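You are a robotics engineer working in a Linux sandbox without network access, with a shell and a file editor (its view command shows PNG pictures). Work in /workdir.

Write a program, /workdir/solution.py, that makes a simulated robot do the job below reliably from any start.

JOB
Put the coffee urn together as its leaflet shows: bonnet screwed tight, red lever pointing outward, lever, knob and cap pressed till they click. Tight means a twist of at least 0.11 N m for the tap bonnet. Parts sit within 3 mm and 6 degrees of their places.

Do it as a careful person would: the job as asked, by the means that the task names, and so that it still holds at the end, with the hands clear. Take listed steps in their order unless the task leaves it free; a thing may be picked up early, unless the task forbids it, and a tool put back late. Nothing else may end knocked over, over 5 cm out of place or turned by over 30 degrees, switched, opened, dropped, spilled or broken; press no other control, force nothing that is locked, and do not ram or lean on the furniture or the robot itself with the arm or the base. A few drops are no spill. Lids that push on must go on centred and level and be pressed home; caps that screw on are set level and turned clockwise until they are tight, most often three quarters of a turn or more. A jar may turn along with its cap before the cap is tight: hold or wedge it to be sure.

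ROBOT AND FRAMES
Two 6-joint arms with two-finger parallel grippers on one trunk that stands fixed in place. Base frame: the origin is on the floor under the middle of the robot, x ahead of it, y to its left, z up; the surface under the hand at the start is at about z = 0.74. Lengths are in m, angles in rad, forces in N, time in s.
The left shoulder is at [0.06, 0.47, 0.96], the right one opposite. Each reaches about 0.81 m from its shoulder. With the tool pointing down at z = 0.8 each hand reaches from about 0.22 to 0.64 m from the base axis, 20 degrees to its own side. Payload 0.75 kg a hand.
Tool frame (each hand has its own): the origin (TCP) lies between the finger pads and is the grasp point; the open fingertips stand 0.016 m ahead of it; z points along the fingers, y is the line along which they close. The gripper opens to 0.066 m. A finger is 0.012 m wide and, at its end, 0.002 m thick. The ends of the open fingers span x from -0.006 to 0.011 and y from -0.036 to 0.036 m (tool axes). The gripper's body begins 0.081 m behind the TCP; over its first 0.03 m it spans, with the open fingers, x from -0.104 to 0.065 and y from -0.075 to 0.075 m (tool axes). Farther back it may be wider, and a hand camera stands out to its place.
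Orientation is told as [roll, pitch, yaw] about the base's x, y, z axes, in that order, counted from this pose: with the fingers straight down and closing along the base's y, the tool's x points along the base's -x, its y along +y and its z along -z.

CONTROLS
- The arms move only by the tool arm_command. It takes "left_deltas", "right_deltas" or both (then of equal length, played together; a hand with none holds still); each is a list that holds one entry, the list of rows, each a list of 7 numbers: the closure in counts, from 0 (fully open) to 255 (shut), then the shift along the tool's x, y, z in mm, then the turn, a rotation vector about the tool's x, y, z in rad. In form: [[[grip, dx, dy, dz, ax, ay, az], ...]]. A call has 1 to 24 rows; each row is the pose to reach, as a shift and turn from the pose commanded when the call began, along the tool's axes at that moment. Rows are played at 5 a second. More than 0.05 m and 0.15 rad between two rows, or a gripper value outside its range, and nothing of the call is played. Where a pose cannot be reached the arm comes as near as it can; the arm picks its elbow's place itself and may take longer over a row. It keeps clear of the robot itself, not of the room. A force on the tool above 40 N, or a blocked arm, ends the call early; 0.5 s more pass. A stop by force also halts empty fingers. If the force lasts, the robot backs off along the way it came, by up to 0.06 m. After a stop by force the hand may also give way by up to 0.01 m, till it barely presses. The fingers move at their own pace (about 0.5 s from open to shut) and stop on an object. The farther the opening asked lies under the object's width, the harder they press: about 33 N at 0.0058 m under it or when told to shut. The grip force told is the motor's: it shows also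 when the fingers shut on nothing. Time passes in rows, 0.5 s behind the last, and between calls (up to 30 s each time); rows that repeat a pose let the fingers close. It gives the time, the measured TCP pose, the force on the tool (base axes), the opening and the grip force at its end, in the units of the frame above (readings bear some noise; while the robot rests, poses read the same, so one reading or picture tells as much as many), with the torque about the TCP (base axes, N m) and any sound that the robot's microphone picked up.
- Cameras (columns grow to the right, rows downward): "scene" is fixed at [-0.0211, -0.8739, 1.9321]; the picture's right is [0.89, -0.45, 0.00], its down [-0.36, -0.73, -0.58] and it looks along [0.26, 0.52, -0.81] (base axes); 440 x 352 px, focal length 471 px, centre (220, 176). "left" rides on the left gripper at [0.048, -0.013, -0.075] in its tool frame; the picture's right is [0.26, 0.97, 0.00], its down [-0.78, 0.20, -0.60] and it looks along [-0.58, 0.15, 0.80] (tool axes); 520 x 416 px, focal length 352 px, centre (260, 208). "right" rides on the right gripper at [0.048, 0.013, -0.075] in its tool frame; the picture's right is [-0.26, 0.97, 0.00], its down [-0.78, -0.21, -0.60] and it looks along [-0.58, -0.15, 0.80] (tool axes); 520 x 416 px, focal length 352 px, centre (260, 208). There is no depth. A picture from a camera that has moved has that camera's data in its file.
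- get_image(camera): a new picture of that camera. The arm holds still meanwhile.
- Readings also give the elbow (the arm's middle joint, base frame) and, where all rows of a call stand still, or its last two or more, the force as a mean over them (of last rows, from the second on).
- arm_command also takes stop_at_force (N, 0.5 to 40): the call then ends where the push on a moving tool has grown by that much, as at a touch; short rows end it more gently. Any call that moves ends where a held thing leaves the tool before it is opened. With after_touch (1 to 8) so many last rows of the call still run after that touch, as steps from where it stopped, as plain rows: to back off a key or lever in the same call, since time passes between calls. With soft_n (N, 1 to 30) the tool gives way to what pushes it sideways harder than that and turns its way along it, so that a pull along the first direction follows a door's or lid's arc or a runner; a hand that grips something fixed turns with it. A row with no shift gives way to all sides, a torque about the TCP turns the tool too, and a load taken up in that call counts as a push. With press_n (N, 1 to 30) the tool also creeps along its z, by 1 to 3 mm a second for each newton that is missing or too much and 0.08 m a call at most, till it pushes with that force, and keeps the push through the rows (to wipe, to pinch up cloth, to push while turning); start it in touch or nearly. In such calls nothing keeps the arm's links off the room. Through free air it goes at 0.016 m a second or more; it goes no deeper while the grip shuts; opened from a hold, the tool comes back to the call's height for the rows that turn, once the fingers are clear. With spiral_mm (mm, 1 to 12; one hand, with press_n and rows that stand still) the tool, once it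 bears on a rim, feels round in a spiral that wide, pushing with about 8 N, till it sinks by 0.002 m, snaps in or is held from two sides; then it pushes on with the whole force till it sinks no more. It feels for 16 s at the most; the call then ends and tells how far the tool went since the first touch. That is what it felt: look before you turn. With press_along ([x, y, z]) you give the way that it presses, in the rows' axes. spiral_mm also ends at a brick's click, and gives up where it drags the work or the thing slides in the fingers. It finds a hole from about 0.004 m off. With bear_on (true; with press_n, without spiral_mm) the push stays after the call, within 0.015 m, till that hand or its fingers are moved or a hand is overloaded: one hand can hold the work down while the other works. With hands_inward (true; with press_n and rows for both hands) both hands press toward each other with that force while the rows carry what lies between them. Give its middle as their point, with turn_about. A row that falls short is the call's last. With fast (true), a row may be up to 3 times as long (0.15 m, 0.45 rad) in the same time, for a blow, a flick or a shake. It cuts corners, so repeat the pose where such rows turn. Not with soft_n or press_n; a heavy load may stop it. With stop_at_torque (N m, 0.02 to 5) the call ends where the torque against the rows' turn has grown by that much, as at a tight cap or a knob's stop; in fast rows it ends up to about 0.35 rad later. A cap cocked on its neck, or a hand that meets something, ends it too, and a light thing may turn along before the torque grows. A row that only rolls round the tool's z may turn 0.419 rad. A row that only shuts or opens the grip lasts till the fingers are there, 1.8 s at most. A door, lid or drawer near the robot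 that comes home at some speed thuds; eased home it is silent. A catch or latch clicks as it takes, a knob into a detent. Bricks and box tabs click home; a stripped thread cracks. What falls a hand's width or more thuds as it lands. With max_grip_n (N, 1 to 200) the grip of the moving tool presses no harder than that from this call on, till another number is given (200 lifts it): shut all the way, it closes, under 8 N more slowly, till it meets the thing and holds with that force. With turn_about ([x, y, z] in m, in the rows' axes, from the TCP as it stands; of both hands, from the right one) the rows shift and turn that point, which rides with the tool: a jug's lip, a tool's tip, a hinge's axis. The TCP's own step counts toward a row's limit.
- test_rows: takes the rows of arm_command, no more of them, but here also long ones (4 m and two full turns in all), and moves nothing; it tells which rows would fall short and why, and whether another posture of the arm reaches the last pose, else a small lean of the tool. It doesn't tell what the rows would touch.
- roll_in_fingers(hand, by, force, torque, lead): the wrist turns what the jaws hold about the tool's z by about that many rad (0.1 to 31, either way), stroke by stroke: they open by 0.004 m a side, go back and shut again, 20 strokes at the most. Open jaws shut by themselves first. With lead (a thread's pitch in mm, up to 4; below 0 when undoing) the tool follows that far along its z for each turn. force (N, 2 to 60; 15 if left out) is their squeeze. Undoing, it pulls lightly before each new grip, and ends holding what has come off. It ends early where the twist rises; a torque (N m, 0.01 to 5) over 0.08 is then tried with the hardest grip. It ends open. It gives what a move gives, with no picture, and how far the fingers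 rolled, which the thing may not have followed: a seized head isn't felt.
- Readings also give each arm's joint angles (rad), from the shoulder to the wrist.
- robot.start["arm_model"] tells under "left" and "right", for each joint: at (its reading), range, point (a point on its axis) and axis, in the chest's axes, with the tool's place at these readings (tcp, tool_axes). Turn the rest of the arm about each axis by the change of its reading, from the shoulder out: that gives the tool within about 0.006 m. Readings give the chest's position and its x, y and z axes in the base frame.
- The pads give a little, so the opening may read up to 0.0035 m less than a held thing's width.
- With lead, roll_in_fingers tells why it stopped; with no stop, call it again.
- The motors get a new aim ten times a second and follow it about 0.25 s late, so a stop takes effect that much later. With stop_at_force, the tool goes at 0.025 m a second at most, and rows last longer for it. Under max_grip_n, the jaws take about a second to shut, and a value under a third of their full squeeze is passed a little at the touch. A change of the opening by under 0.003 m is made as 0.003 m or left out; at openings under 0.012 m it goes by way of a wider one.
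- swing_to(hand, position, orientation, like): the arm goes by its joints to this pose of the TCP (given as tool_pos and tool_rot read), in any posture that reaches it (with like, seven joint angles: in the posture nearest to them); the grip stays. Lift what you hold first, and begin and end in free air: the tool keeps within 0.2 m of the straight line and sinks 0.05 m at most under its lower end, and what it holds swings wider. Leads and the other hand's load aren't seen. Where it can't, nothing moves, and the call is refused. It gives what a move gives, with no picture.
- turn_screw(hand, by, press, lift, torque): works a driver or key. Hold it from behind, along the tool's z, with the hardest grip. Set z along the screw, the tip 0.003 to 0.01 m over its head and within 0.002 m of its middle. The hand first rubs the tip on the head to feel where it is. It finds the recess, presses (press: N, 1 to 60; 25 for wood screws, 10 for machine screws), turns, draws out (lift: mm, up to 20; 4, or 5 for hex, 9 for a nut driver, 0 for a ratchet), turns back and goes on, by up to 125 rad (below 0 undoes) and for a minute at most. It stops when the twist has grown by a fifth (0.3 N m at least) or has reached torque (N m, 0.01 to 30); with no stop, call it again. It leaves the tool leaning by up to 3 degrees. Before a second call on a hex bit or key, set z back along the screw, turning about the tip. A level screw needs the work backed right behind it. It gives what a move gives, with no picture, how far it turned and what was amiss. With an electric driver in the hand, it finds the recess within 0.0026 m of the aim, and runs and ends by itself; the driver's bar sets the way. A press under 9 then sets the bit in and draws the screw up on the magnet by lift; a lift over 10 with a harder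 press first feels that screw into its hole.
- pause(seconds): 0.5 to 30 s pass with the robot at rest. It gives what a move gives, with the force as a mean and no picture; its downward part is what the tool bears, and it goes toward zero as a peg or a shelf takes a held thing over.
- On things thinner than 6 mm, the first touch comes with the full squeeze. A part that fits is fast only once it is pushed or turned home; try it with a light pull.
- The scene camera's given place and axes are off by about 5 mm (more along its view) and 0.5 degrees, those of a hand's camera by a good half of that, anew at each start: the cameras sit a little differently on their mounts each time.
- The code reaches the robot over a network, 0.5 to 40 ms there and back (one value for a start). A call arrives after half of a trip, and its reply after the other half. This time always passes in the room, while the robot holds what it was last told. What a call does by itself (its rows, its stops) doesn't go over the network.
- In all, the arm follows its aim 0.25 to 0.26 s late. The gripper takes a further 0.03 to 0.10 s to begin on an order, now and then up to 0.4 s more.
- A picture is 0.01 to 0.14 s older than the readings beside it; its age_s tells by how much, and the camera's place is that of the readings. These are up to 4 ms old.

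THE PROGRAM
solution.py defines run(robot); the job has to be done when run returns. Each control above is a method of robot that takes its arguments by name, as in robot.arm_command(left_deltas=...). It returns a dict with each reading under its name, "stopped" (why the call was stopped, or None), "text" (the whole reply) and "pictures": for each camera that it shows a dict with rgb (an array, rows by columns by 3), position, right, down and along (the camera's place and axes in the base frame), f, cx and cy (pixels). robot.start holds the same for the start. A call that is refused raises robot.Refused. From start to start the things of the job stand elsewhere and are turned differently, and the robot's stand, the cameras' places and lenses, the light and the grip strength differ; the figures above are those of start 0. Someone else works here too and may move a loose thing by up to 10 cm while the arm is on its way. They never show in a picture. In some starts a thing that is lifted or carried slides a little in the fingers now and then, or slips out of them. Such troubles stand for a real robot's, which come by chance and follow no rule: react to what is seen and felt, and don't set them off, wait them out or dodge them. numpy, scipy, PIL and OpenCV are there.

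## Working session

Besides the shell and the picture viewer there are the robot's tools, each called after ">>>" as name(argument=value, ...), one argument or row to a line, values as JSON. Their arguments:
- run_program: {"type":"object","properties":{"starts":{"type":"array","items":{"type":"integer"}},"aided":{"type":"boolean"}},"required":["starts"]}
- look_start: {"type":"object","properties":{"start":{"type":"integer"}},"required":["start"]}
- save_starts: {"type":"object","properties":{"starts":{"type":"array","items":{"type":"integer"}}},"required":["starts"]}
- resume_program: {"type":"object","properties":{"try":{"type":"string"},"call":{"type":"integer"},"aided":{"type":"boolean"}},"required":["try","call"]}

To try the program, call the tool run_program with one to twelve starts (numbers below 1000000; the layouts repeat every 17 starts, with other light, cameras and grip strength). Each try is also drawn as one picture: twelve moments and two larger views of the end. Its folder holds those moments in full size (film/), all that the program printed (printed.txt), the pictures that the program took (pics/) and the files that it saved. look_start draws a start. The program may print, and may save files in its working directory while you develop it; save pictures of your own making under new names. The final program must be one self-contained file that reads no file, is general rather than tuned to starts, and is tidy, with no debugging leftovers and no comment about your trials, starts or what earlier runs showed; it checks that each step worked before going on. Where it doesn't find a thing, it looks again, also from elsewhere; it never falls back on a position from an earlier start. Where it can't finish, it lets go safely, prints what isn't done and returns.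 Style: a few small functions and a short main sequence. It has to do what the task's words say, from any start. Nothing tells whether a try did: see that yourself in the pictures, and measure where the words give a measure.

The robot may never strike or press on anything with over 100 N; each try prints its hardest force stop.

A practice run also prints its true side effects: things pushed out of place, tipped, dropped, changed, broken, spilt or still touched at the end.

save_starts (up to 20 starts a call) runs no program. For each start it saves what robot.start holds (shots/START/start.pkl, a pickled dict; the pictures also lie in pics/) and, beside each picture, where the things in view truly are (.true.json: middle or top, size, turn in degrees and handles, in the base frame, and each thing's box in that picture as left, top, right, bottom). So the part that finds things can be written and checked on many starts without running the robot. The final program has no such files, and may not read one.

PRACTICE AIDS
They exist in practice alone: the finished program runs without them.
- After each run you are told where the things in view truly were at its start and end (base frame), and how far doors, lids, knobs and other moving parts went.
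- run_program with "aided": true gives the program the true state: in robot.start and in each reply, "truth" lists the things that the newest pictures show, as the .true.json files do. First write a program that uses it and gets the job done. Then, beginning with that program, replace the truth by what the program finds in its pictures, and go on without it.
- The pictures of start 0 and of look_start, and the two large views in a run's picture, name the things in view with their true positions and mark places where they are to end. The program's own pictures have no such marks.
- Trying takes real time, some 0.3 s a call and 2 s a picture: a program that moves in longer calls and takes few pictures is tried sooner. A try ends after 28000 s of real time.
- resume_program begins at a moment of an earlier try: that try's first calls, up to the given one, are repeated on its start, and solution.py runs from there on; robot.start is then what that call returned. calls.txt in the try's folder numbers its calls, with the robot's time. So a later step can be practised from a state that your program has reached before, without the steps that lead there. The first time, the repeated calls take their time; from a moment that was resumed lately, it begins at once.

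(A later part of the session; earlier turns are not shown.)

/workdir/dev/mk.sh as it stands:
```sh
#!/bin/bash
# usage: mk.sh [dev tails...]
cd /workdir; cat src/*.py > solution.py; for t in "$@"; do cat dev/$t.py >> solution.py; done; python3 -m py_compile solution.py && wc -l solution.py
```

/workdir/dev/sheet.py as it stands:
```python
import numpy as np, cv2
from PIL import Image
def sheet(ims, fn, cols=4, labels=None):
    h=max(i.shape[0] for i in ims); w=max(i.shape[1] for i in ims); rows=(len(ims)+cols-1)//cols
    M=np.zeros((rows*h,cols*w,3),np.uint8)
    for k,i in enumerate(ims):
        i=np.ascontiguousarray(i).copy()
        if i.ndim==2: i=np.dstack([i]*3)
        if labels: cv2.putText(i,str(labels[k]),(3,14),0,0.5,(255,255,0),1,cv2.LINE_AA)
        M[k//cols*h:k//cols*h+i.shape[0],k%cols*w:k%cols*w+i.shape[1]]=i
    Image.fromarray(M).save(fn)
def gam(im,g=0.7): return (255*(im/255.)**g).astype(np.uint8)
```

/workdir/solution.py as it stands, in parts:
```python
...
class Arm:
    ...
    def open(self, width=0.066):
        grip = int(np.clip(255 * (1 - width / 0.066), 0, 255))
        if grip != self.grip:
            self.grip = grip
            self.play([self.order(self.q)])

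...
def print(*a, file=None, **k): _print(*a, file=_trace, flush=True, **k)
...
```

```bash
cd /workdir; cat src/i_steps.py src/j_main.py
```

```text
# ------------------------------------------------------------------- steps

class Job:
    """A part on its way to its place, which is measured by the arm that takes it there."""

    def __init__(self, cell, part, route):
        self.cell, self.part, self.route = cell, part, route
        self.name, self.arm, self.fit = part.name, route.arm, FITS[part.name]
        self.engaged, self.fastened, self.twists = False, False, []
        self.site = self.rest = None

    def measure(self, part_is_there):
        """Looks at the part's place from both sides. Returns the views."""
        fit, self.site = self.fit, self.cell.urn
        top = max(frame.p[2] + solid.top for _, solid, frame in self.site.only(fit.guides).solids(SHAPES))
        height, parts, guides = (top - TABLE) / MM - fit.hold, [], fit.guides
        if part_is_there:
            self.part.pose = self.place(fit.seat)
            height, parts = max(height, fit.seat), [self.part]
        hand, posture = self.place(height) @ self.route.grasp, self.arm.joints(self.place(fit.seat + fit.drop) @ self.route.grasp)
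        if part_is_there and self.name == "lid":  # from close by or from above, the lid would hide the whole pot
            hand = vantage(self.cell, [self.arm], self.place(130).p, 0.26, slant=0.5)[1]
            posture = self.arm.joints(hand)
        if part_is_there and self.name == "spreader":  # it hides its own guides
            guides += ("pot",)
        self.site, self.rest, views = scout(self.cell, self.arm, hand, posture, guides, parts)
        return views

    def place(self, height):
        return self.site.pose @ self.fit.at(height) @ self.route.turn

    def hand(self, height):
        return self.place(height) @ self.arm.in_hand.inv()

    @property
    def height(self):
        return self.site.pose.into(self.part.pose.p)[2] / MM

    @property
    def deepest(self):
        return self.hand(self.fit.seat + self.fit.drop - (6 if self.name in CLICKING else 4))

    @property
    def brace(self):
        """A push on the tap leans toward the pot, so that the urn stays on its feet."""
        return -self.site.pose.R[:, 0] * (self.fit.site == TAP)

    @property
    def swivel(self):
        """By how much a part that has to point one way misses it, as a share of what is allowed."""
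        return self.fit.keyed * abs((self.place(0).inv() @ self.part.pose).yaw) / ALLOWED_ANGLE

    @property
    def error(self):
        """The part's largest error as a share of what is allowed. It cannot really be under its seat."""
        error = self.place(self.fit.seat).inv() @ self.part.pose
        error.p[2] *= 1 if error.p[2] > 0 else 0.3
        return max(norm(error.p) / ALLOWED_SHIFT, error.lean / ALLOWED_ANGLE, self.swivel)

    def look_at_hold(self):
        view = self.arm.look()
        check_hold(self.arm, view, [self.site, self.rest])
        return view

    def glance(self, view):
        self.site.covariance = spread(1.2 * MM, 0.8 * MM, 0.0005, 0.0005)
        refit(self.site, [view], [self.rest, self.part])


def bring(job):
    """Carries the part over its place."""
    job.cell.travel(job.arm, job.hand(job.fit.arrive))
    view = job.look_at_hold()
    if job.fit.keyed:
        expect(job.part, [view], [job.site, job.rest])


def check_room(job):
    """Makes sure that the hand can take the part all the way to its seat, as it is held now."""
    q = job.arm.joints(job.hand(job.fit.seat + job.fit.drop))
    if joint_room(q) < -0.05 or Obstacles([job.site, job.rest]).room(job.arm, q, job.arm.width) < 0.3:
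        raise Trouble(f"the {job.name} has shifted in the fingers")


def enters(job):
    """Lowers the part. Returns whether it has gone in. The seal needs a push for that, too light to tip it over on the rim."""
    arm, soft = job.arm, job.name == "seal"
    if soft:
        arm.close(30)
    arm.settle(job.hand(job.fit.entry + 3))
    lower(arm, job.deepest)
    if soft:
        drive(arm, job.deepest, 6, creep=0.0028)
        job.look_at_hold()
    return job.height < job.fit.entry - 3 and not (soft and job.part.pose.lean > 0.15)


def engage(job):
    """Lowers the part into its place. Where it catches, the hand looks again, then tries around that place."""
    arm, fit, measured = job.arm, job.fit, job.site.pose
    for attempt in range(8):
        check_room(job)
        arm.settle(job.hand(fit.entry + 6))
        if attempt < 2 and job.name != "pump":  # the pump does not stand out against the inside of the pot
            view = job.look_at_hold()
            if fit.site != POT or job.name == "knob":
                job.glance(view)
            measured = job.site.pose
        elif attempt:
            job.site.pose = measured + fit.search * MM * rot_z(attempt * np.pi / 3)[:, 0]
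        job.engaged = enters(job)
        if job.engaged:
            return
    raise Trouble(f"the {job.name} does not go in")


def set_on_thread(job):
    """Makes sure that the bonnet rests level on its thread, and not on the plunger's collar just above it."""
    arm, thread = job.arm, job.fit.seat + job.fit.drop
    for _ in range(7):
        if job.height < thread + 3.5 and job.part.pose.lean < 0.08:
            return
        arm.settle(job.hand(thread + 10))
        job.look_at_hold()
        arm.settle(job.hand(thread + 7))
        lower(arm, job.deepest)
    raise Trouble("the bonnet does not get down to its thread")


def stroke(job, hand, start, end, press):
    """Turns the hand about the part's axis. Returns the twist against it, from the motors' torque and the wrist's lag."""
    arm, q, aims = job.arm, job.arm.q, []
    for angle in np.linspace(start, end, 9)[1:]:
        before, q = q, arm.joints(hand.turned(angle, job.place(0).p))
        aims.append(arm.order(q, q - before, np.r_[-press * UP, 0, 0, 0]))
    arm.play(aims + aims[-1:] * 3)
    arm.check()
    lag = wrap(arm.pose.yaw - hand.yaw - end)
    return (arm.reply[f"{arm.name}_wrist_torque"][2] + JOINT_STIFFNESS[5] * lag) / 2


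def follow(job, height):
    """Looks how far the bonnet has come down and where the urn has crept meanwhile. Returns whether the bonnet stands straight."""
    part, urn = job.part, job.cell.urn
    part.pose, part.covariance = job.place(height), spread(2 * MM, MM, 0.003, 0.003)
    if refit(part, [job.arm.look()], [job.site, job.rest]) < 0.36:
        return False
    creep = (part.pose.p - job.place(job.height).p) * [1, 1, 0]
    sideways = creep @ urn.pose.R[:, 1]
    for body in (job.site, job.rest, urn):
        body.pose = body.pose.turned(0.7 * sideways / (TAP[0] * MM), job.place(0).p) + creep
    return True


def screw(job):
    """Turns the bonnet clockwise, stroke by stroke, until it is down and twice takes well over the twist that was asked.
    The twist rises and falls as the fingers pass the ribs, so the last strokes end at two different angles."""
    set_on_thread(job)
    arm, fit, start, height, blocked = job.arm, job.fit, 0.0, job.height, []
    hand = job.hand(height)
    for count in range(38):
        down = height < fit.seat + 2.5
        end = -SCREW_STROKE / (2 if down and count % 2 else 1)
        job.twists.append(stroke(job, hand, start, end, 5 if height > fit.seat + 4 else 1))
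        fingers_slid = arm.width / MM < fit.width - 2
        blocked.append(fingers_slid or job.twists[-1] > np.median(job.twists[:20]) + 1.4 * TIGHT)
        job.fastened = down and sum(blocked[-5:]) >= 2
        arm.ease()
        if job.fastened:
            return
        arm.held, start = None, SCREW_STROKE
        arm.open(opening(fit))
        stroke(job, hand, end, start, 0)
        if not follow(job, height):
            return
        height = max(fit.seat, (height + job.height) / 2)
        hand = job.place(height) @ job.route.grasp
        arm.settle(hand.turned(start, job.place(0).p), 0.0012)
        grip(arm, job.part, fit)


def push_home(job):
    arm, cell = job.arm, job.cell
    if job.name == "seal":
        with steadied(cell, cell.other(arm)) as most:
            arm.close(30)
            drive(arm, job.deepest, min(most, job.fit.press))
    elif not arm.clicked and job.name != "spring":
        drive(arm, job.deepest, job.fit.press, job.brace)
    if arm.width > 0.003 and (job.fit.site == GAUGE or job.fit.keyed):
        arm.settle(job.hand(job.height), 0.0012)


def secure(job):
    """Brings an engaged part home and lets go of it."""
    try:
        (screw if job.name == "bonnet" else push_home)(job)
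    finally:
        if job.name in CLICKING:
            job.fastened = job.arm.clicked
        release(job.arm, opening(job.fit))


def tamp(job, force):
    """Presses on the part's top with the fingertips until it clicks."""
    cell, part, top = job.cell, job.part, UP * SHAPES[job.name][0].top
    arm, hand = fingertips_on(cell, [job.arm] if job.fit.site == GAUGE else cell.arms, part.pose.out(top))
    if hand is None:
        raise Trouble(f"the {job.name} cannot be pressed")
    before = part.pose
    site, rest, views = scout(cell, arm, hand, arm.joints(hand), job.fit.guides, [part])
    part.pose, part.covariance = site.pose @ job.site.pose.inv() @ before, spread(MM, MM, 0.01, 0.02)
    refit(part, views, [site, rest])
    hand, arm.clicked = hand + (part.pose.out(top) - before.out(top)), False
    arm.open(0.004)
    arm.glide(stand_off(hand, 0.6))
    arm.settle(hand + 0.005 * UP)
    with steadied(cell, cell.other(arm)) if job.fit.site == GAUGE else contextlib.nullcontext(force) as most:
        lower(arm, hand + -0.008 * UP)
        drive(arm, hand + -0.008 * UP, min(force, most), job.brace, creep=0.0042)
        job.fastened = arm.clicked
        arm.glide(arm.pose + 0.01 * UP, stand_off(hand))


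def find_on_urn(job):
    """Measures the part where it was left, be it home, high or askew. Returns whether it is there at all."""
    part, fit = job.part, job.fit
    job.cell.bodies[job.name] = part
    views = job.measure(part_is_there=True)
    seat, askew = job.place(fit.seat), spread(1.5 * MM, 3 * MM, 0.06, 0.15)
    cocked = [(fit.seat + 2, 0.2), (fit.entry - 4, 0.2), (fit.entry - 4, 0.45)]
    guesses = [(seat, spread(0.5 * MM, 1.5 * MM, 0.01, 0.08), 0)]
    guesses += [(job.place(height), askew, 0.05) for height in np.arange(fit.seat + 3, fit.entry + 4, 8)]
    guesses += [(job.place(height) @ Pose(R=rot(lean * rot_z(heading)[:, 0])), askew, 0.1) for height, lean in cocked for heading in HEADINGS[::4]]
    guesses += [(seat @ Pose(R=rot_z(yaw)), askew, 0.05) for yaw in HEADINGS[1:] if fit.keyed]
    refit_among(part, views, [job.site, job.rest], guesses)
    if job.name in ("lever", "seal") and redness(part.pose.out(0.75 * SHAPES[job.name][0].top * UP), views) < 0.35:
        return False
    resembles_its_place = job.name in ("plunger", "spreader")
    return match(part, views, [job.site, job.rest]) > (PLAIN if resembles_its_place else FAINT)


def work_loose(job):
    """A lever that has clicked in cannot be turned: this takes it off again, with a light pull and a twist to and fro."""
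    arm, hand = job.arm, job.arm.pose
    for angle in (0.04, -0.04, 0.07, -0.07, 0.11, -0.11):
        if arm.clicked:
            arm.glide(hand.turned(angle, job.part.pose.p) + 0.004 * UP)
    job.fastened = arm.clicked


def grip_again(job):
    """Takes hold of a part that does not sit right, and sets it in anew unless it is stuck in its place."""
    arm, part, width = job.arm, job.part, opening(job.fit)
    hand = part.pose @ job.route.grasp
    if strain(arm, [hand], width, job.cell.obstacles(arm)) == np.inf:
        hand = Pose(hand.out(FINGERTIP), (job.place(0) @ job.route.grasp).R) @ Pose(-FINGERTIP)
    entered = job.height < job.fit.entry - 1
    stuck = entered and (job.name == "bonnet" or job.name == "seal" and part.pose.lean < 0.12)
    arm.clicked = job.fastened and job.name in CLICKING
    arm.open(width)
    job.cell.travel(arm, stand_off(hand))
    arm.settle(hand, 0.0012)
    grip(arm, part, job.fit)
    arm.taken_from = job.place(0)
    if job.swivel > 0.5:
        work_loose(job)
    if not (stuck or job.fastened):
        engage(job)


def fetch(cell, part):
    """Takes a loose part to its place, by way of a spot on the table where it needs another grip."""
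    cell.bodies[part.name], cell.job = part, None
    for _ in range(8):
        route, fallen = plan(cell.arms, part, cell.urn, cell.things), part.fallen
        if not route.spot:
            break
        pick(cell, part, route)
        set_down(cell, route.arm, route.spot)
        if fallen and examine(cell, part) < FAINT:
            raise Trouble(f"the {part.name} has rolled away")
    else:
        raise Trouble(f"the {part.name} cannot be brought into a good grip")
    job = Job(cell, part, route)
    job.measure(part_is_there=False)
    pick(cell, part, route)
    cell.job = job
    bring(job)
    engage(job)


def find_again(cell, name):
    """After a mishap: the part where it lies loose, or None when it is on the urn."""
    best, parts, job = (FAINT, None), (cell.put_aside, cell.bodies.get(name)), cell.job
    engaged = job and job.engaged
    if engaged:
        job.engaged = False
        if find_on_urn(job):
            return None
    cell.put_aside = None
    for part in parts:
        if part and part.name == name and best[0] < PLAIN:
            cell.bodies[name] = part
            cell.doubts.append((name, part.middle))
            best = max(best, (examine(cell, part), part), key=lambda entry: entry[0])
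    if best[0] < PLAIN and job and not engaged and find_on_urn(job):
        return None
    if best[1] is None:
        raise Trouble(f"the {name} was not found")
    return best[1]


def fit_part(cell, name, again):
    part = find_again(cell, name) if again or name not in cell.bodies else cell.bodies[name]
    if part:
        fetch(cell, part)
        secure(cell.job)
    job = cell.job
    for attempt in range(5):
        if not find_on_urn(job):
            raise Trouble(f"the {name} is not on the urn")
        loose = name in (*CLICKING, "bonnet") and not job.fastened
        if job.error < (job.fit.share if attempt < 2 else 1) and not loose:
            cell.pieces[name], cell.job = job.fit.at(job.fit.seat), None
            del cell.bodies[name]
            return
        if loose and name in CLICKING and job.error < 1.7 and job.swivel < 0.5 and attempt % 2 == 0:
            tamp(job, 22 + 2 * attempt)
        else:
            grip_again(job)
            secure(job)
    raise Trouble(f"the {name} does not sit right")


# -------------------------------------------------------------------- main

def clear_hands(cell):
    """Puts down what is still held and takes both arms out of the way."""
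    for arm in cell.arms:
        arm.ease()
        if arm.held:
            set_aside(cell, arm)
        elif arm.pose.p[2] < TABLE + 0.25:
            arm.glide(stand_off(arm.pose))
    for arm in cell.arms:
        cell.park(arm)


def let_go(arm):
    """The last resort for a part that cannot be put aside: the hand lowers it where it is."""
    with contextlib.suppress(Trouble, arm.robot.Refused):
        lower(arm, arm.pose + (TABLE - arm.held.pose.p[2]) * UP)
    if arm.held:
        release(arm, arm.width + 0.017)


def run(robot):
    cell, todo, troubles = Cell(robot), list(FITS), 0
    stocked = False
    while todo and troubles < 8:
        try:
            if not stocked:
                clear_hands(cell)
                take_stock(cell)
                stocked = True
            fit_part(cell, todo[0], again=troubles > 0)
            todo.pop(0)
            troubles = 0
        except (Trouble, robot.Refused, ValueError) as trouble:
            print(f"{todo[0]}: {trouble}")
            stocked, troubles = False, troubles + 1
    try:
        clear_hands(cell)
    except (Trouble, robot.Refused) as trouble:
        print(trouble)
        for arm in cell.arms:
            if arm.held:
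                let_go(arm)
    print(f"Not done: {', '.join(todo)}." if todo else "The urn is assembled.")
```

```bash
cd /workdir; dev/mk.sh; cat dev/slips.py; cat dev/tr.py; cat dev/hooks.py; cd dev; time timeout 560 python3 mock.py 17 29 2>&1 | tail -30
```

```text
1971 solution.py


# ===== dev: let every part fall after its first lift, then do the job
_take, _fit = take_stock, fit_part
def take_stock(cell):
    _take(cell)
    if cell.surveys > 1: return
    rng, lifted = np.random.default_rng(), {}
    for name in FITS:
        print('== drop', name, now())
        try:
            part = cell.bodies[name]; route = plan(cell.arms, part, cell.urn, cell.things); arm, before = route.arm, part.pose
            pick(cell, part, route)
            if name == 'lever':
                for _ in range(200):
                    angle = rng.uniform(.4, 1.0)
                    hand = Pose(part.pose.p, rot(angle * part.pose.R[:, 1])) @ (arm.pose + -part.pose.p) + 0.012 * UP
                    if strain(arm, [arm.pose, hand], .03, cell.obstacles(arm)) < 3: arm.glide(hand); break
            lifted[name], arm.held = part.pose, None
            arm.open(max(arm.width, route.fit.width * MM) + 0.005); arm.play([arm.order(arm.q)] * 3)
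            arm.glide(arm.pose + 0.05 * UP); part.pose = before
        except Trouble as e:
            print('drop failed', e)
            clear_hands(cell)
    for name, pose in lifted.items(): cell.bodies[name].pose = pose
    clear_hands(cell); _take(cell)
def fit_part(cell, name, again): _fit(cell, name, True)
import traceback, os
def now(cell=None): return f"t{CELL[0].arms[0].reply['t']:.0f}/{CELL[0].arms[1].reply['t']:.0f} {time.strftime('%X')}"
CELL = []
def rel(name):
    t, u = TRUTH.get(name), TRUTH.get('urn')
    if not t or not u: return ''
    up = true_pose(u); f = FITS[name]; c = up.into(np.array(t['centre'])) * 1000 - np.r_[f.site, f.seat + SHAPES[name][0].top * 500]
    if name == 'lever': c[0] -= 16
    return f"TRUE v{t['view']} d{c} tilt {t['tilt']} yaw {wrap(np.radians(t['yaw'] - u['yaw'])) * 57.3:.0f} urn {(up.p * 1000).round()[:2]} {u['yaw']} {u['tilt']}"
def wrapped(name, after=None, before=None):
    inner = globals()[name]
    def outer(*a, **k):
        if before: before(*a, **k)
        r = inner(*a, **k)
        if after: after(r, *a, **k)
        return r
    globals()[name] = outer
def lat(job): return (job.part.pose.p - job.place(job.height).p)[:2] * 1000
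def tilt_of(g): return round(np.degrees(np.arctan2(-g.R[2,0], -g.R[2,2])))
def _stock(r, cell):
    SURVEYED[0] = 0; out = []
    for n, b in cell.bodies.items():
        if n in TRUTH:
            c = b.pose.out(UP * SHAPES[n][0].top / 2 + [.016 * (n == 'lever'), 0, 0]) if n != 'urn' else b.pose.p
            e = norm((c - (TRUTH[n]['centre'] if n != 'urn' else true_pose(TRUTH[n]).p))[:2]) * 1e3
            if e > 8 or b.fallen != (TRUTH[n]['tilt'] > 50): out.append(f"{n} off {e:.0f} fallen {b.fallen} {TRUTH[n]}")
    print('STOCK', now(), 'missing', [n for n in FITS if n not in cell.bodies and n not in cell.pieces], out)
wrapped('take_stock', _stock, lambda cell: SURVEYED.__setitem__(0, 1e9))
wrapped('clear_hands', None, lambda cell: CELL or CELL.append(cell))
wrapped('fit_part', lambda r, cell, n, again: dump(cell), lambda cell, n, again: print('==', n, now()))
wrapped('plan', lambda r, *a: print(f' route {r.arm.name} c{r.cost:.1f} tilt {tilt_of(r.grasp)}', r.spot and (r.spot.p * 1000).round()))
wrapped('grip', lambda r, arm, part, fit: print(f" grip w{arm.width * 1000:.1f} g{arm.reply[arm.name + '_grasp_force']}"))
wrapped('clarity', lambda r, b, v, o: print(f"  expect {b.name} v{v[-1].index} {r:.2f}"))
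wrapped('engage', lambda r, job: print(f' engaged h{job.height:.1f} lat', lat(job)))
wrapped('lower', lambda r, arm, goal: print(f' lowered {arm.name[0]} left', (arm.pose.p - goal.p) * 1000, 'F', force(arm)))
wrapped('push', lambda r, arm, goal, F: print(f'  push {arm.name[0]} {-F[2]:.0f} left', (arm.pose.p - goal.p) * 1000, 'F', force(arm), f'w{arm.width * 1000:.1f}'))
wrapped('screw', lambda r, job: print(f' screwed h{job.height:.1f}', np.round(np.array(job.twists) * 100).astype(int), job.fastened))
wrapped('follow', lambda r, job, h: print(f'  follow {r} h{job.height:.1f} at', job.place(0).p[:2] * 1000, rel('bonnet')[:40]))
wrapped('set_on_thread', lambda r, job: print(f' on thread h{job.height:.1f}'))
wrapped('tamp', None, lambda job, f: print(' TAMP'))
wrapped('grip_again', None, lambda job: print(' AGAIN'))
def _insp(r, job):
    e = job.place(job.fit.seat).inv() @ job.part.pose; d = job.route.turn.R @ e.p * 1000
    print(f' INSPECT {job.name} {r} {job.error:.2f} d{d} lean {np.degrees(e.lean):.1f} yaw {np.degrees(e.yaw):.0f} fast {job.fastened}', rel(job.name))
wrapped('find_on_urn', _insp)
_look2 = Arm.look; SEEN = {}
def look(self):
    v = _look2(self)
    for n, t in TRUTH.items():
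        if t['view'] == v.index:
            c = np.array(t['centre']); held = any(a.held and a.held.name == n for a in CELL[0].arms)
            if n in SEEN and not held and not SEEN[n][1] and norm(c - SEEN[n][0]) > 0.005: print('  MOVED', n, f'v{SEEN[n][2]}->v{v.index}', ((c - SEEN[n][0]) * 1000).round(), 'to', (c * 1000).round(), 'tilt', t['tilt'])
            SEEN[n] = c, held, v.index
    return v
Arm.look = look
def _hold(r, arm, view, others=()):
    t = TRUTH.get(arm.held.name)
    if t and t['view'] == view.index:
        c = arm.held.pose.out(UP * SHAPES[arm.held.name][0].top / 2 + [.016 * (arm.held.name == 'lever'), 0, 0])
        print('  hold err', (c - t['centre']) * 1000, f"lean {np.degrees(arm.held.pose.lean):.0f}/{t['tilt']} w{arm.width * 1000:.1f}")
wrapped('check_hold', _hold)
def _exam(r, cell, part):
    t = TRUTH.get(part.name, {}); c = part.pose.out(UP * SHAPES[part.name][0].top / 2 + [.016 * (part.name == 'lever'), 0, 0])
    print(f" EXAM {part.name} v{len(LOG['views']) - 1} q{r:.2f} lean {np.degrees(part.pose.lean):.0f}/{t.get('tilt')} at", (c * 1000).round(), 'err', ((c - t.get('centre', 0)) * 1000).round(), f"tv{t.get('view')}")
wrapped('examine', _exam)
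_jump = Arm.jump
def jump(self, aim):
    q = self.q; _jump(self, aim)
    if np.abs(aim - q).max() > .1 or self.aim is not aim: print('  jump', self.name[0], self.aim is aim, q * 57.3, aim * 57.3, self.reply['stopped'])
Arm.jump = jump
_run = run
def run(robot):
    try: _run(robot)
    except Exception: traceback.print_exc(file=_trace); traceback.print_exc()
    print('END', now()); dump(CELL[0])
    _print(' | '.join(l.strip() for l in open('trace.txt') if not l.startswith((' ', '==', 'STOCK', 'PROBE', 'PUSH')))[-400:])


# ===== dev hooks
import pickle, time, copy
LOG = dict(views=[], fits=[], moves=[], notes=[])
TRUTH = {}
NAMES={'coffee urn':'urn','tap plunger':'plunger','tap spring':'spring','tap bonnet':'bonnet','tap lever':'lever','gauge seal':'seal','gauge tube':'tube','gauge cap':'cap','pump tube':'pump','grounds basket':'basket','water spreader':'spreader','urn lid':'lid','sight knob':'knob'}
np.set_printoptions(precision=1, suppress=True, linewidth=200, floatmode='fixed')
def true_pose(t):
    n=t['name'];R=rot_z(np.radians(t['yaw']-90));p=np.r_[t['centre'][:2],t['foot_top_z'][0]]
    if n=='coffee urn': p=p+R@[-.027,-.026,0]
    if n=='tap lever': p=p+R@[-.0165,0,0]
    return Pose(p,R)
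def plain(b): return dict(name=b.name, pose=(b.pose.p.copy(), b.pose.R.copy()), pieces={k:(v.p.copy(), v.R.copy()) for k,v in b.pieces.items()}, cov=b.covariance.copy())
def _look(self):
    r = self.robot.get_image(camera=self.name); pic = r['pictures'][self.name]
    v = View(self, pic); v.index = len(LOG['views'])
    for t in r.get('truth') or []:
        if t['name'] in NAMES: TRUTH[NAMES[t['name']]] = dict(t, view=v.index)
    LOG['views'].append(dict(arm=self.name, q=self.q, width=self.width, f=pic['f'], cx=pic['cx'], cy=pic['cy'], t=self.reply['t'], truth=r.get('truth'),
        jpg=cv2.imencode('.png', pic['rgb'])[1]))
    return v
Arm.look = _look
_refit = refit
VERBOSE = True; SURVEYED = [0]
def refit(body, views, others=(), **k):
    before = plain(body); p0 = body.pose; view = views[-1]
    q = _refit(body, views, others, **k)
    import sys
    f = sys._getframe(1); tag = f.f_code.co_name
    if tag == 'refit_among': tag = sys._getframe(2).f_code.co_name + '*'
    LOG['fits'].append(dict(view=view.index, views=[v.index for v in views], tag=tag, before=before, after=plain(body), quality=q, others=[plain(o) for o in others if o is not body]))
    if VERBOSE and view.index >= SURVEYED[0]: print(f"  fit{len(LOG['fits'])-1} v{view.index} {tag} {'+'.join(list(body.pieces)[:2])} q{q:.2f} d", p0.twist_to(body.pose)*[1e3,1e3,1e3,57.3,57.3,57.3])
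    return q
_play = Arm.play
def play(self, aims, **options):
    q0 = self.q; _play(self, aims, **options); r = self.reply; n = self.name
    extra = [l for l in r['text'].split('\n') if not l.startswith(('t:', 'left_', 'right_', 'chest', 'left joints allow', 'right joints allow')) and l.strip()]
    LOG['moves'].append(dict(arm=n, q0=q0, aims=np.array(aims), q=self.q, trim=self.trim.copy(), F=r[n+'_contact_force'], T=r[n+'_wrist_torque'], t=r['t'], w=self.width, g=r[n+'_grasp_force'], extra=extra, held=self.held and self.held.name))
    extra = [l for l in extra if 'picture' not in l.lower() and not l.startswith(('truth', 'stops so far'))]
    if extra or r['stopped']: print('  TEXT', r['t'], r['stopped'], [e[:150] for e in extra[:3]])
Arm.play = play
def dump(cell):
    LOG['cal'] = {a.name: dict(zero=a.zero, shift=a.shift, mount=(a.mount.p, a.mount.R), table_colour=a.table_colour) for a in cell.arms}
    pickle.dump(LOG, open('log.pkl', 'wb'))
def force(arm): return np.array(arm.reply[arm.name+'_contact_force'])
_print, _trace = print, open('trace.txt', 'w')
def print(*a, file=None, **k): _print(*a, file=_trace, flush=True, **k)
0 plu:r10 spr:r20 bon:r20 lev:r10* lev:r10 [r17 e1.4] sea:r20 [l26 e1.2] tub:r10 cap:r-0 [r17 e1.4] [l26 e1.2] pum:r30 bas:r20 spr:l40 lid:l40 kno:l40 [r34 e1.1] [132] [283, 96] 29s
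12 plu:r40 spr:r40 bon:r20* bon:l20 lev:r10* lev:l-0 [l9 e1.4] sea:r30 ROOM2.67/0.01 [l26 e1.6] HIT-0@settle tub:r40 cap:r20*(3.7) cap:r40 [r43 e0.9] [l26 e1.6] pum:r20* pum:l30 bas:r10* bas:l20 spr:l20 lid:l20 kno:l30 [l34 e1.1] [145] [191, 244] 63s
real	1m32.795s
user	1m31.723s
sys	0m0.093s
```

```bash
cd /workdir; python3 - <<'E'
import ast,re,collections
s=open('solution.py').read(); t=ast.parse(s)
names=collections.Counter(re.findall(r'[A-Za-z_]\w*',s))
for n in ast.walk(t):
    if isinstance(n,(ast.FunctionDef,ast.ClassDef)) and names[n.name]<2 and not n.name.startswith('__'): print('unused',n.name)
    if isinstance(n,ast.Name) and isinstance(n.ctx,ast.Store) and names[n.id]<2: print('unused var',n.id,n.lineno)
    if isinstance(n,ast.Attribute) and isinstance(n.ctx,ast.Store) and names[n.attr]<2: print('unused attr',n.attr,n.lineno)
print(max(len(l) for l in s.split('\n')), sum(len(l)>140 for l in s.split('\n')))
print([l for l in s.split('\n') if re.search(r'\b(open\(["\']|pickle|truth|trace|TODO)',l)])
E
cp -r src /tmp/src_036; md5sum solution.py
```

```text
unused run
152 4
[]
e9c4201e05009e1c7134ddd408313059  solution.py
```

>>> run_program(
  starts=[174,175,176,177,178,179,180,181],
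)

```text
start 174: the program ran to its end; ended at 1344 s after 903 calls; force stops 0; side effects: none; picture: runs/036_start174/film.png
truly, at the start (base frame, m): coffee urn middle [0.509, 0.016, 0.827], turned -93.0 degrees; pump tube middle [0.39, -0.432, 0.813], turned -167.0 degrees; grounds basket middle [0.5, -0.22, 0.768], turned -90.0 degrees; water spreader middle [0.343, 0.399, 0.759], turned -162.0 degrees; urn lid middle [0.501, 0.441, 0.763], turned -80.0 degrees; tap plunger middle [0.368, -0.176, 0.777], turned -24.0 degrees; tap spring middle [0.319, -0.286, 0.752], turned 114.0 degrees; gauge seal middle [0.288, -0.345, 0.757], turned -71.0 degrees; gauge tube middle [0.455, -0.35, 0.805], turned -90.0 degrees; sight knob middle [0.294, 0.507, 0.758], turned -99.0 degrees; tap bonnet middle [0.295, -0.434, 0.757], turned 95.0 degrees; tap lever middle [0.263, -0.156, 0.754], turned -113.0 degrees; gauge cap middle [0.451, -0.459, 0.748], turned 180.0 degrees; parts tray middle [0.443, 0.415, 0.746], turned -80.0 degrees; parts tray middle [0.42, -0.265, 0.755], turned -90.0 degrees
truly, at the end (base frame, m): coffee urn middle [0.508, 0.014, 0.827], turned -91.0 degrees; water spreader middle [0.535, 0.038, 0.905], turned -89.0 degrees; urn lid middle [0.534, 0.04, 0.927], turned -43.0 degrees; gauge seal middle [0.533, -0.084, 0.801], turned 81.0 degrees; gauge tube middle [0.533, -0.085, 0.847], turned 14.0 degrees; sight knob middle [0.534, 0.04, 0.952], turned -57.0 degrees; tap bonnet middle [0.403, 0.042, 0.821], turned 166.0 degrees; tap lever middle [0.386, 0.042, 0.849], turned -91.0 degrees; gauge cap middle [0.533, -0.085, 0.904], turned 130.0 degrees; parts tray middle [0.443, 0.415, 0.746], turned -80.0 degrees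; parts tray middle [0.419, -0.265, 0.755], turned -90.0 degrees
The urn is assembled.

start 175: the program ran to its end; ended at 1382 s after 908 calls; force stops 0; side effects: none; picture: runs/036_start175/film.png
truly, at the start (base frame, m): coffee urn middle [0.536, -0.001, 0.827], turned -94.0 degrees; pump tube middle [0.323, -0.41, 0.817], turned 133.0 degrees; grounds basket middle [0.5, -0.27, 0.768], turned -90.0 degrees; water spreader middle [0.317, 0.294, 0.762], turned -91.0 degrees; urn lid middle [0.515, 0.353, 0.763], turned 55.0 degrees; tap plunger middle [0.408, -0.209, 0.777], turned 90.0 degrees; gauge seal middle [0.46, -0.51, 0.753], turned -84.0 degrees; gauge tube middle [0.455, -0.4, 0.805], turned -90.0 degrees; sight knob middle [0.27, 0.461, 0.754], turned 109.0 degrees; tap bonnet middle [0.403, -0.355, 0.761], turned 77.0 degrees; tap lever middle [0.311, -0.237, 0.754], turned -90.0 degrees; gauge cap middle [0.402, -0.256, 0.752], turned 47.0 degrees; parts tray middle [0.42, -0.315, 0.755], turned -90.0 degrees; parts tray middle [0.453, 0.331, 0.746], turned -93.0 degrees; coffee urn leaflet middle [0.789, 0.076, 0.873], turned -94.0 degrees
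truly, at the end (base frame, m): coffee urn middle [0.533, -0.004, 0.827], turned -92.0 degrees; pump tube middle [0.561, 0.021, 0.851], turned -102.0 degrees; water spreader middle [0.561, 0.02, 0.905], turned -14.0 degrees; urn lid middle [0.561, 0.022, 0.927], turned 105.0 degrees; gauge seal middle [0.557, -0.103, 0.8], turned -145.0 degrees; gauge tube middle [0.557, -0.103, 0.847], turned 14.0 degrees; sight knob middle [0.561, 0.022, 0.952], turned -154.0 degrees; tap bonnet middle [0.429, 0.026, 0.821], turned 151.0 degrees; tap lever middle [0.413, 0.026, 0.849], turned -91.0 degrees; gauge cap middle [0.557, -0.103, 0.904], turned 141.0 degrees; parts tray middle [0.42, -0.315, 0.755], turned -90.0 degrees; parts tray middle [0.453, 0.331, 0.746], turned -93.0 degrees
The urn is assembled.

start 176: the program ran to its end; ended at 1280 s after 828 calls; force stops 0; side effects: none; picture: runs/036_start176/film.png
truly, at the start (base frame, m): coffee urn middle [0.5, -0.106, 0.827], turned -98.0 degrees; pump tube middle [0.482, -0.494, 0.817], turned 108.0 degrees; grounds basket middle [0.45, -0.37, 0.768], turned -90.0 degrees; water spreader middle [0.279, 0.201, 0.761], turned -93.0 degrees; urn lid middle [0.436, 0.26, 0.763], turned -93.0 degrees; tap plunger middle [0.289, -0.32, 0.777], turned -48.0 degrees; gauge seal middle [0.505, -0.58, 0.753], turned -79.0 degrees; gauge tube middle [0.405, -0.5, 0.805], turned -90.0 degrees; sight knob middle [0.247, 0.351, 0.758], turned 55.0 degrees; tap bonnet middle [0.26, -0.524, 0.761], turned -103.0 degrees; tap lever middle [0.238, -0.286, 0.754], turned 9.0 degrees; gauge cap middle [0.543, -0.524, 0.748], turned -179.0 degrees; parts tray middle [0.37, -0.415, 0.755], turned -90.0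 degrees; parts tray middle [0.374, 0.248, 0.746], turned -93.0 degrees
truly, at the end (base frame, m): coffee urn middle [0.499, -0.107, 0.827], turned -98.0 degrees; urn lid middle [0.528, -0.084, 0.927], turned -23.0 degrees; gauge seal middle [0.513, -0.207, 0.8], turned -30.0 degrees; gauge tube middle [0.513, -0.207, 0.847], turned -23.0 degrees; sight knob middle [0.528, -0.084, 0.952], turned 128.0 degrees; tap bonnet middle [0.398, -0.067, 0.821], turned 166.0 degrees; tap lever middle [0.382, -0.065, 0.849], turned -96.0 degrees; gauge cap middle [0.513, -0.207, 0.904], turned 117.0 degrees; parts tray middle [0.37, -0.415, 0.755], turned -90.0 degrees; parts tray middle [0.374, 0.248, 0.746], turned -93.0 degrees
The urn is assembled.

start 177: the program ran to its end; ended at 1383 s after 897 calls; force stops 0; side effects: none; picture: runs/036_start177/film.png
truly, at the start (base frame, m): coffee urn middle [0.531, -0.044, 0.827], turned -92.0 degrees; pump tube middle [0.349, -0.468, 0.817], turned -1.0 degrees; grounds basket middle [0.481, -0.314, 0.768], turned -4.0 degrees; water spreader middle [0.342, 0.245, 0.761], turned -96.0 degrees; urn lid middle [0.503, 0.294, 0.763], turned -96.0 degrees; tap plunger middle [0.246, -0.483, 0.773], turned -143.0 degrees; tap spring middle [0.428, -0.531, 0.748], turned -157.0 degrees; gauge seal middle [0.411, -0.455, 0.757], turned -177.0 degrees; gauge tube middle [0.455, -0.45, 0.805], turned -90.0 degrees; sight knob middle [0.328, 0.383, 0.758], turned 22.0 degrees; tap bonnet middle [0.561, -0.543, 0.757], turned -123.0 degrees; tap lever middle [0.251, -0.249, 0.753], turned 49.0 degrees; gauge cap middle [0.286, -0.442, 0.752], turned 178.0 degrees; parts tray middle [0.42, -0.365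, 0.755], turned -90.0 degrees; parts tray middle [0.439, 0.286, 0.746], turned -96.0 degrees
truly, at the end (base frame, m): coffee urn middle [0.528, -0.047, 0.827], turned -91.0 degrees; urn lid middle [0.555, -0.021, 0.927], turned -44.0 degrees; gauge seal middle [0.553, -0.145, 0.8], turned -39.0 degrees; gauge tube middle [0.554, -0.145, 0.847], turned 7.0 degrees; sight knob middle [0.555, -0.021, 0.952], turned 99.0 degrees; tap bonnet middle [0.423, -0.019, 0.821], turned -152.0 degrees; tap lever middle [0.407, -0.018, 0.849], turned -91.0 degrees; gauge cap middle [0.554, -0.145, 0.904], turned -45.0 degrees; parts tray middle [0.42, -0.365, 0.755], turned -90.0 degrees; parts tray middle [0.439, 0.286, 0.746], turned -96.0 degrees
The urn is assembled.

start 178: the program ran to its end; ended at 1768 s after 1062 calls; force stops 0; side effects: none; picture: runs/036_start178/film.png
truly, at the start (base frame, m): coffee urn middle [0.502, 0.02, 0.827], turned -108.0 degrees; pump tube middle [0.558, -0.5, 0.813], turned -57.0 degrees; grounds basket middle [0.5, -0.27, 0.768], turned -90.0 degrees; water spreader middle [0.39, 0.286, 0.761], turned -72.0 degrees; urn lid middle [0.515, 0.397, 0.763], turned -72.0 degrees; tap plunger middle [0.312, -0.197, 0.777], turned -152.0 degrees; tap spring middle [0.451, -0.438, 0.752], turned -63.0 degrees; gauge seal middle [0.614, -0.397, 0.749], turned 106.0 degrees; gauge tube middle [0.455, -0.4, 0.805], turned -90.0 degrees; sight knob middle [0.36, 0.389, 0.758], turned -173.0 degrees; tap bonnet middle [0.304, -0.354, 0.761], turned 70.0 degrees; tap lever middle [0.311, -0.237, 0.754], turned -90.0 degrees; gauge cap middle [0.383, -0.285, 0.752], turned -165.0 degrees; parts tray middle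 [0.461, 0.364, 0.746], turned -72.0 degrees; parts tray middle [0.42, -0.315, 0.755], turned -90.0 degrees
truly, at the end (base frame, m): coffee urn middle [0.497, 0.016, 0.827], turned -105.0 degrees; water spreader middle [0.531, 0.034, 0.905], turned 19.0 degrees; urn lid middle [0.529, 0.035, 0.927], turned -33.0 degrees; gauge seal middle [0.498, -0.085, 0.8], turned 51.0 degrees; gauge tube middle [0.498, -0.084, 0.847], turned -45.0 degrees; sight knob middle [0.529, 0.035, 0.952], turned -99.0 degrees; tap bonnet middle [0.402, 0.069, 0.821], turned -38.0 degrees; tap lever middle [0.386, 0.073, 0.849], turned -105.0 degrees; gauge cap middle [0.498, -0.084, 0.904], turned 136.0 degrees; parts tray middle [0.419, -0.315, 0.755], turned -90.0 degrees; parts tray middle [0.461, 0.364, 0.746], turned -72.0 degrees
basket: the basket is not where it was
The urn is assembled.

start 179: the program ran to its end; ended at 1801 s after 811 calls; force stops 0; side effects: none; picture: runs/036_start179/film.png
truly, at the start (base frame, m): coffee urn middle [0.508, -0.015, 0.827], turned -109.0 degrees; pump tube middle [0.587, -0.388, 0.817], turned -175.0 degrees; grounds basket middle [0.532, -0.284, 0.768], turned -176.0 degrees; water spreader middle [0.378, 0.263, 0.761], turned -90.0 degrees; urn lid middle [0.532, 0.33, 0.763], turned -90.0 degrees; tap plunger middle [0.44, -0.235, 0.777], turned -90.0 degrees; tap spring middle [0.356, -0.246, 0.752], turned -172.0 degrees; gauge seal middle [0.65, -0.327, 0.753], turned 151.0 degrees; gauge tube middle [0.505, -0.4, 0.805], turned -90.0 degrees; sight knob middle [0.421, 0.465, 0.754], turned -135.0 degrees; tap bonnet middle [0.434, -0.502, 0.757], turned 3.0 degrees; tap lever middle [0.294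, -0.402, 0.748], turned -7.0 degrees; gauge cap middle [0.439, -0.358, 0.752], turned -60.0 degrees; parts tray middle [0.47, 0.315, 0.746], turned -90.0 degrees; parts tray middle [0.47, -0.315, 0.755], turned -90.0 degrees
truly, at the end (base frame, m): coffee urn middle [0.508, -0.015, 0.827], turned -109.0 degrees; pump tube middle [0.586, -0.388, 0.817], turned -175.0 degrees; grounds basket middle [0.531, -0.284, 0.768], turned -176.0 degrees; water spreader middle [0.378, 0.263, 0.761], turned -90.0 degrees; urn lid middle [0.532, 0.33, 0.763], turned -90.0 degrees; tap plunger middle [0.337, -0.005, 0.773], turned 146.0 degrees; gauge seal middle [0.65, -0.327, 0.753], turned 151.0 degrees; gauge tube middle [0.504, -0.4, 0.805], turned -90.0 degrees; sight knob middle [0.421, 0.465, 0.754], turned -135.0 degrees; tap bonnet middle [0.434, -0.502, 0.757], turned 3.0 degrees; parts tray middle [0.47, 0.315, 0.746], turned -90.0 degrees; parts tray middle [0.469, -0.315, 0.755], turned -90.0 degrees
spring: the spring slipped out of the fingers
spring: the spring has shifted in the fingers
spring: the fingers missed the spring
spring: the spring is not on the urn
spring: the fingers missed the spring
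spring: the spring is not where it was
spring: the fingers missed the spring
spring: the fingers missed the spring
Not done: spring, bonnet, lever, seal, tube, cap, pump, basket, spreader, lid, knob.

start 180: the program ran to its end; ended at 1588 s after 998 calls; force stops 0; side effects: none; picture: runs/036_start180/film.png
truly, at the start (base frame, m): coffee urn middle [0.486, -0.009, 0.827], turned -92.0 degrees; pump tube middle [0.293, -0.365, 0.817], turned 151.0 degrees; grounds basket middle [0.45, -0.32, 0.768], turned -90.0 degrees; water spreader middle [0.307, 0.261, 0.762], turned 104.0 degrees; urn lid middle [0.48, 0.342, 0.763], turned -83.0 degrees; tap plunger middle [0.318, -0.276, 0.777], turned -45.0 degrees; tap spring middle [0.318, -0.432, 0.752], turned -124.0 degrees; gauge seal middle [0.344, -0.541, 0.753], turned -130.0 degrees; gauge tube middle [0.405, -0.45, 0.805], turned -90.0 degrees; sight knob middle [0.338, 0.372, 0.758], turned -132.0 degrees; tap bonnet middle [0.251, -0.526, 0.757], turned 152.0 degrees; tap lever middle [0.257, -0.264, 0.752], turned 20.0 degrees; gauge cap middle [0.48, -0.528, 0.748], turned -114.0 degrees; parts tray middle [0.37, -0.365, 0.755], turned -90.0 degrees; parts tray middle [0.42, 0.32, 0.746], turned -83.0 degrees; coffee urn leaflet middle [0.776, -0.145, 0.873], turned -79.0 degrees
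truly, at the end (base frame, m): coffee urn middle [0.484, -0.011, 0.827], turned -90.0 degrees; water spreader middle [0.512, 0.014, 0.905], turned -5.0 degrees; urn lid middle [0.51, 0.015, 0.927], turned -31.0 degrees; gauge seal middle [0.51, -0.109, 0.8], turned -132.0 degrees; gauge tube middle [0.51, -0.109, 0.847], turned -57.0 degrees; sight knob middle [0.51, 0.015, 0.952], turned 94.0 degrees; tap bonnet middle [0.379, 0.015, 0.821], turned -70.0 degrees; tap lever middle [0.362, 0.016, 0.849], turned -91.0 degrees; gauge cap middle [0.51, -0.109, 0.904], turned -124.0 degrees; parts tray middle [0.375, -0.368, 0.755], turned -90.0 degrees; parts tray middle [0.42, 0.32, 0.746], turned -83.0 degrees
lever: the lever is not on the urn
The urn is assembled.

start 181: the program ran to its end; ended at 1406 s after 923 calls; force stops 0; side effects: none; picture: runs/036_start181/film.png
truly, at the start (base frame, m): coffee urn middle [0.496, 0.014, 0.827], turned -107.0 degrees; pump tube middle [0.57, -0.385, 0.817], turned -90.0 degrees; grounds basket middle [0.55, -0.27, 0.768], turned -90.0 degrees; water spreader middle [0.365, 0.327, 0.762], turned 178.0 degrees; urn lid middle [0.566, 0.377, 0.763], turned -89.0 degrees; tap plunger middle [0.645, -0.229, 0.773], turned 57.0 degrees; tap spring middle [0.397, -0.364, 0.752], turned 60.0 degrees; gauge seal middle [0.444, -0.419, 0.757], turned 153.0 degrees; gauge tube middle [0.505, -0.4, 0.805], turned -90.0 degrees; sight knob middle [0.424, 0.459, 0.758], turned -156.0 degrees; tap bonnet middle [0.528, -0.486, 0.757], turned 80.0 degrees; tap lever middle [0.351, -0.221, 0.752], turned 79.0 degrees; gauge cap middle [0.422, -0.281, 0.752], turned -127.0 degrees; parts tray middle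 [0.47, -0.315, 0.755], turned -90.0 degrees; parts tray middle [0.504, 0.362, 0.746], turned -89.0 degrees
truly, at the end (base frame, m): coffee urn middle [0.492, 0.01, 0.827], turned -103.0 degrees; water spreader middle [0.523, 0.029, 0.905], turned 57.0 degrees; urn lid middle [0.524, 0.03, 0.927], turned 173.0 degrees; gauge seal middle [0.496, -0.091, 0.8], turned 142.0 degrees; gauge tube middle [0.495, -0.091, 0.847], turned -27.0 degrees; sight knob middle [0.524, 0.03, 0.952], turned 50.0 degrees; tap bonnet middle [0.396, 0.059, 0.821], turned 19.0 degrees; tap lever middle [0.38, 0.063, 0.849], turned -104.0 degrees; gauge cap middle [0.495, -0.091, 0.904], turned -52.0 degrees; parts tray middle [0.47, -0.315, 0.755], turned -90.0 degrees; parts tray middle [0.504, 0.361, 0.746], turned -89.0 degrees
The urn is assembled.
```

```bash
cd /workdir; cat dev/pv.py; ls runs/036_start179 runs/036_start179/film; ls runs/036_start179/pics | wc -l; cd dev; python3 pv.py 036_start179 0 2000 | head -150
```

```text
# pv.py RUN t0 t1 | RUN n k k ..: list / show the program's own pictures (survey pictures left out)
import sys,glob,cv2,json,numpy as np
from sheet import *
d=sorted(glob.glob(f'/workdir/runs/{sys.argv[1]}*'))[-1]
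T=[(float(l.split()[1]),int(l.split()[0])) for l in open(d+'/calls.txt') if 'get_image' in l]
F=[f for n,f in sorted((int(f.split('/')[-1].split('_')[0]),f) for f in glob.glob(d+'/pics/*.png')) if n]
P=[(k,f,json.load(open(f[:-3]+'json'))) for k,f in enumerate(F)]
if sys.argv[2]=='n': S=[p for p in P if str(p[0]) in sys.argv[3:]]
else: S=[p for p in P if float(sys.argv[2])<=T[p[0]][0]<=float(sys.argv[3]) and p[2]['position'][2]<1.045]
print(' '.join(f"{n}{f.split('_')[-1][0]}@{T[n][0]:.0f}#{T[n][1]}" for n,f,j in S))
if len(S)<=24:
    size=520 if len(S)<=3 else 390 if len(S)<=12 else 260
    sheet([cv2.resize(gam(cv2.imread(f)[::-1,::-1,::-1].copy()),(size,size*4//5),interpolation=cv2.INTER_AREA) for n,f,j in S],'/workdir/view/a.png',min(len(S),1560//size),[f"{n}{f.split('_')[-1][0]} {T[n][0]:.0f}s" for n,f,j in S])
runs/036_start179:
calls.txt
film
film.png
pics
printed.txt
solution.py

runs/036_start179/film:
00_0s.png
01_48s.png
02_138s.png
03_200s.png
04_290s.png
05_401s.png
06_614s.png
07_857s.png
08_1088s.png
09_1279s.png
10_1601s.png
11_1801s.png
496
21r@142#55 22r@144#57 23r@153#61 24r@155#63 26r@170#72 27r@174#76 28r@198#95 29r@200#97 30r@204#99 31r@206#101 32r@217#105 33r@219#107 54r@340#161 55r@342#163 57r@353#167 58r@355#169 59r@359#171 60r@361#173 61r@378#184 62r@396#198 63r@398#200 64r@409#207 65r@428#222 66r@430#224 67r@452#237 88r@575#294 89r@577#296 90r@583#298 91r@585#300 92r@612#303 93r@614#305 95r@630#315 96r@651#329 97r@653#331 98r@688#334 99r@690#336 120r@814#395 121r@816#397 122r@854#401 123r@857#403 124r@872#412 125r@895#426 126r@897#428 127r@939#434 128r@941#436 129r@964#447 130r@984#460 131r@986#462 133l@1007#469 134l@1009#471 135l@1014#475 136l@1016#477 137l@1027#485 138l@1032#489 139l@1057#508 140l@1058#510 162l@1185#562 163l@1187#564 164l@1191#566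 165l@1193#568 186r@1334#631 187r@1336#633 189r@1367#639 190r@1370#641 192r@1389#652 193r@1410#665 194r@1412#667 195r@1448#670 196r@1450#672 217r@1568#722 218r@1570#724 219r@1607#728 220r@1609#730 241r@1735#788 242r@1737#790 243r@1774#794 244r@1776#796
```

View /workdir/runs/036_start179/film.png

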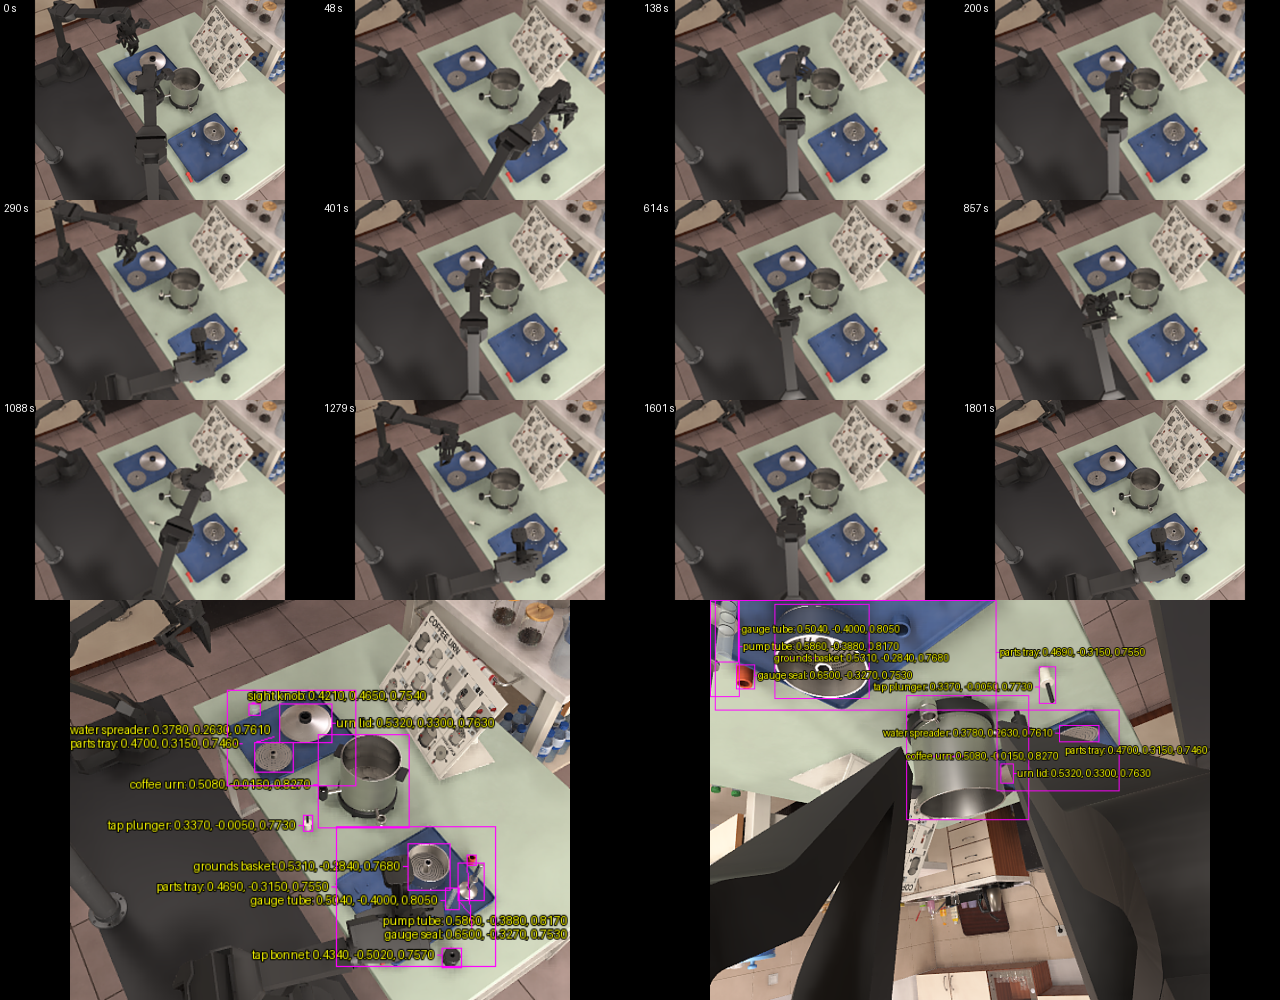

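```bash
cd /workdir/dev; python3 pv.py 036_start179 n 30 32 33 54 55 57 58 59 60 61 62 63; sed -n 100,112p ../runs/036_start179/calls.txt | cut -c1-200
```

```text
30r@204#99 32r@217#105 33r@219#107 54r@340#161 55r@342#163 57r@353#167 58r@355#169 59r@359#171 60r@361#173 61r@378#184 62r@396#198 63r@398#200
100 205.7 s arm_command
101 205.8 s get_image
102 207.5 s arm_command
103 212.9 s arm_command
104 216.6 s arm_command
105 216.7 s get_image
106 218.8 s arm_command
107 218.9 s get_image
108 220.8 s arm_command
109 222.1 s arm_command
110 223.9 s arm_command
111 226.9 s arm_command
112 227.9 s arm_command
```

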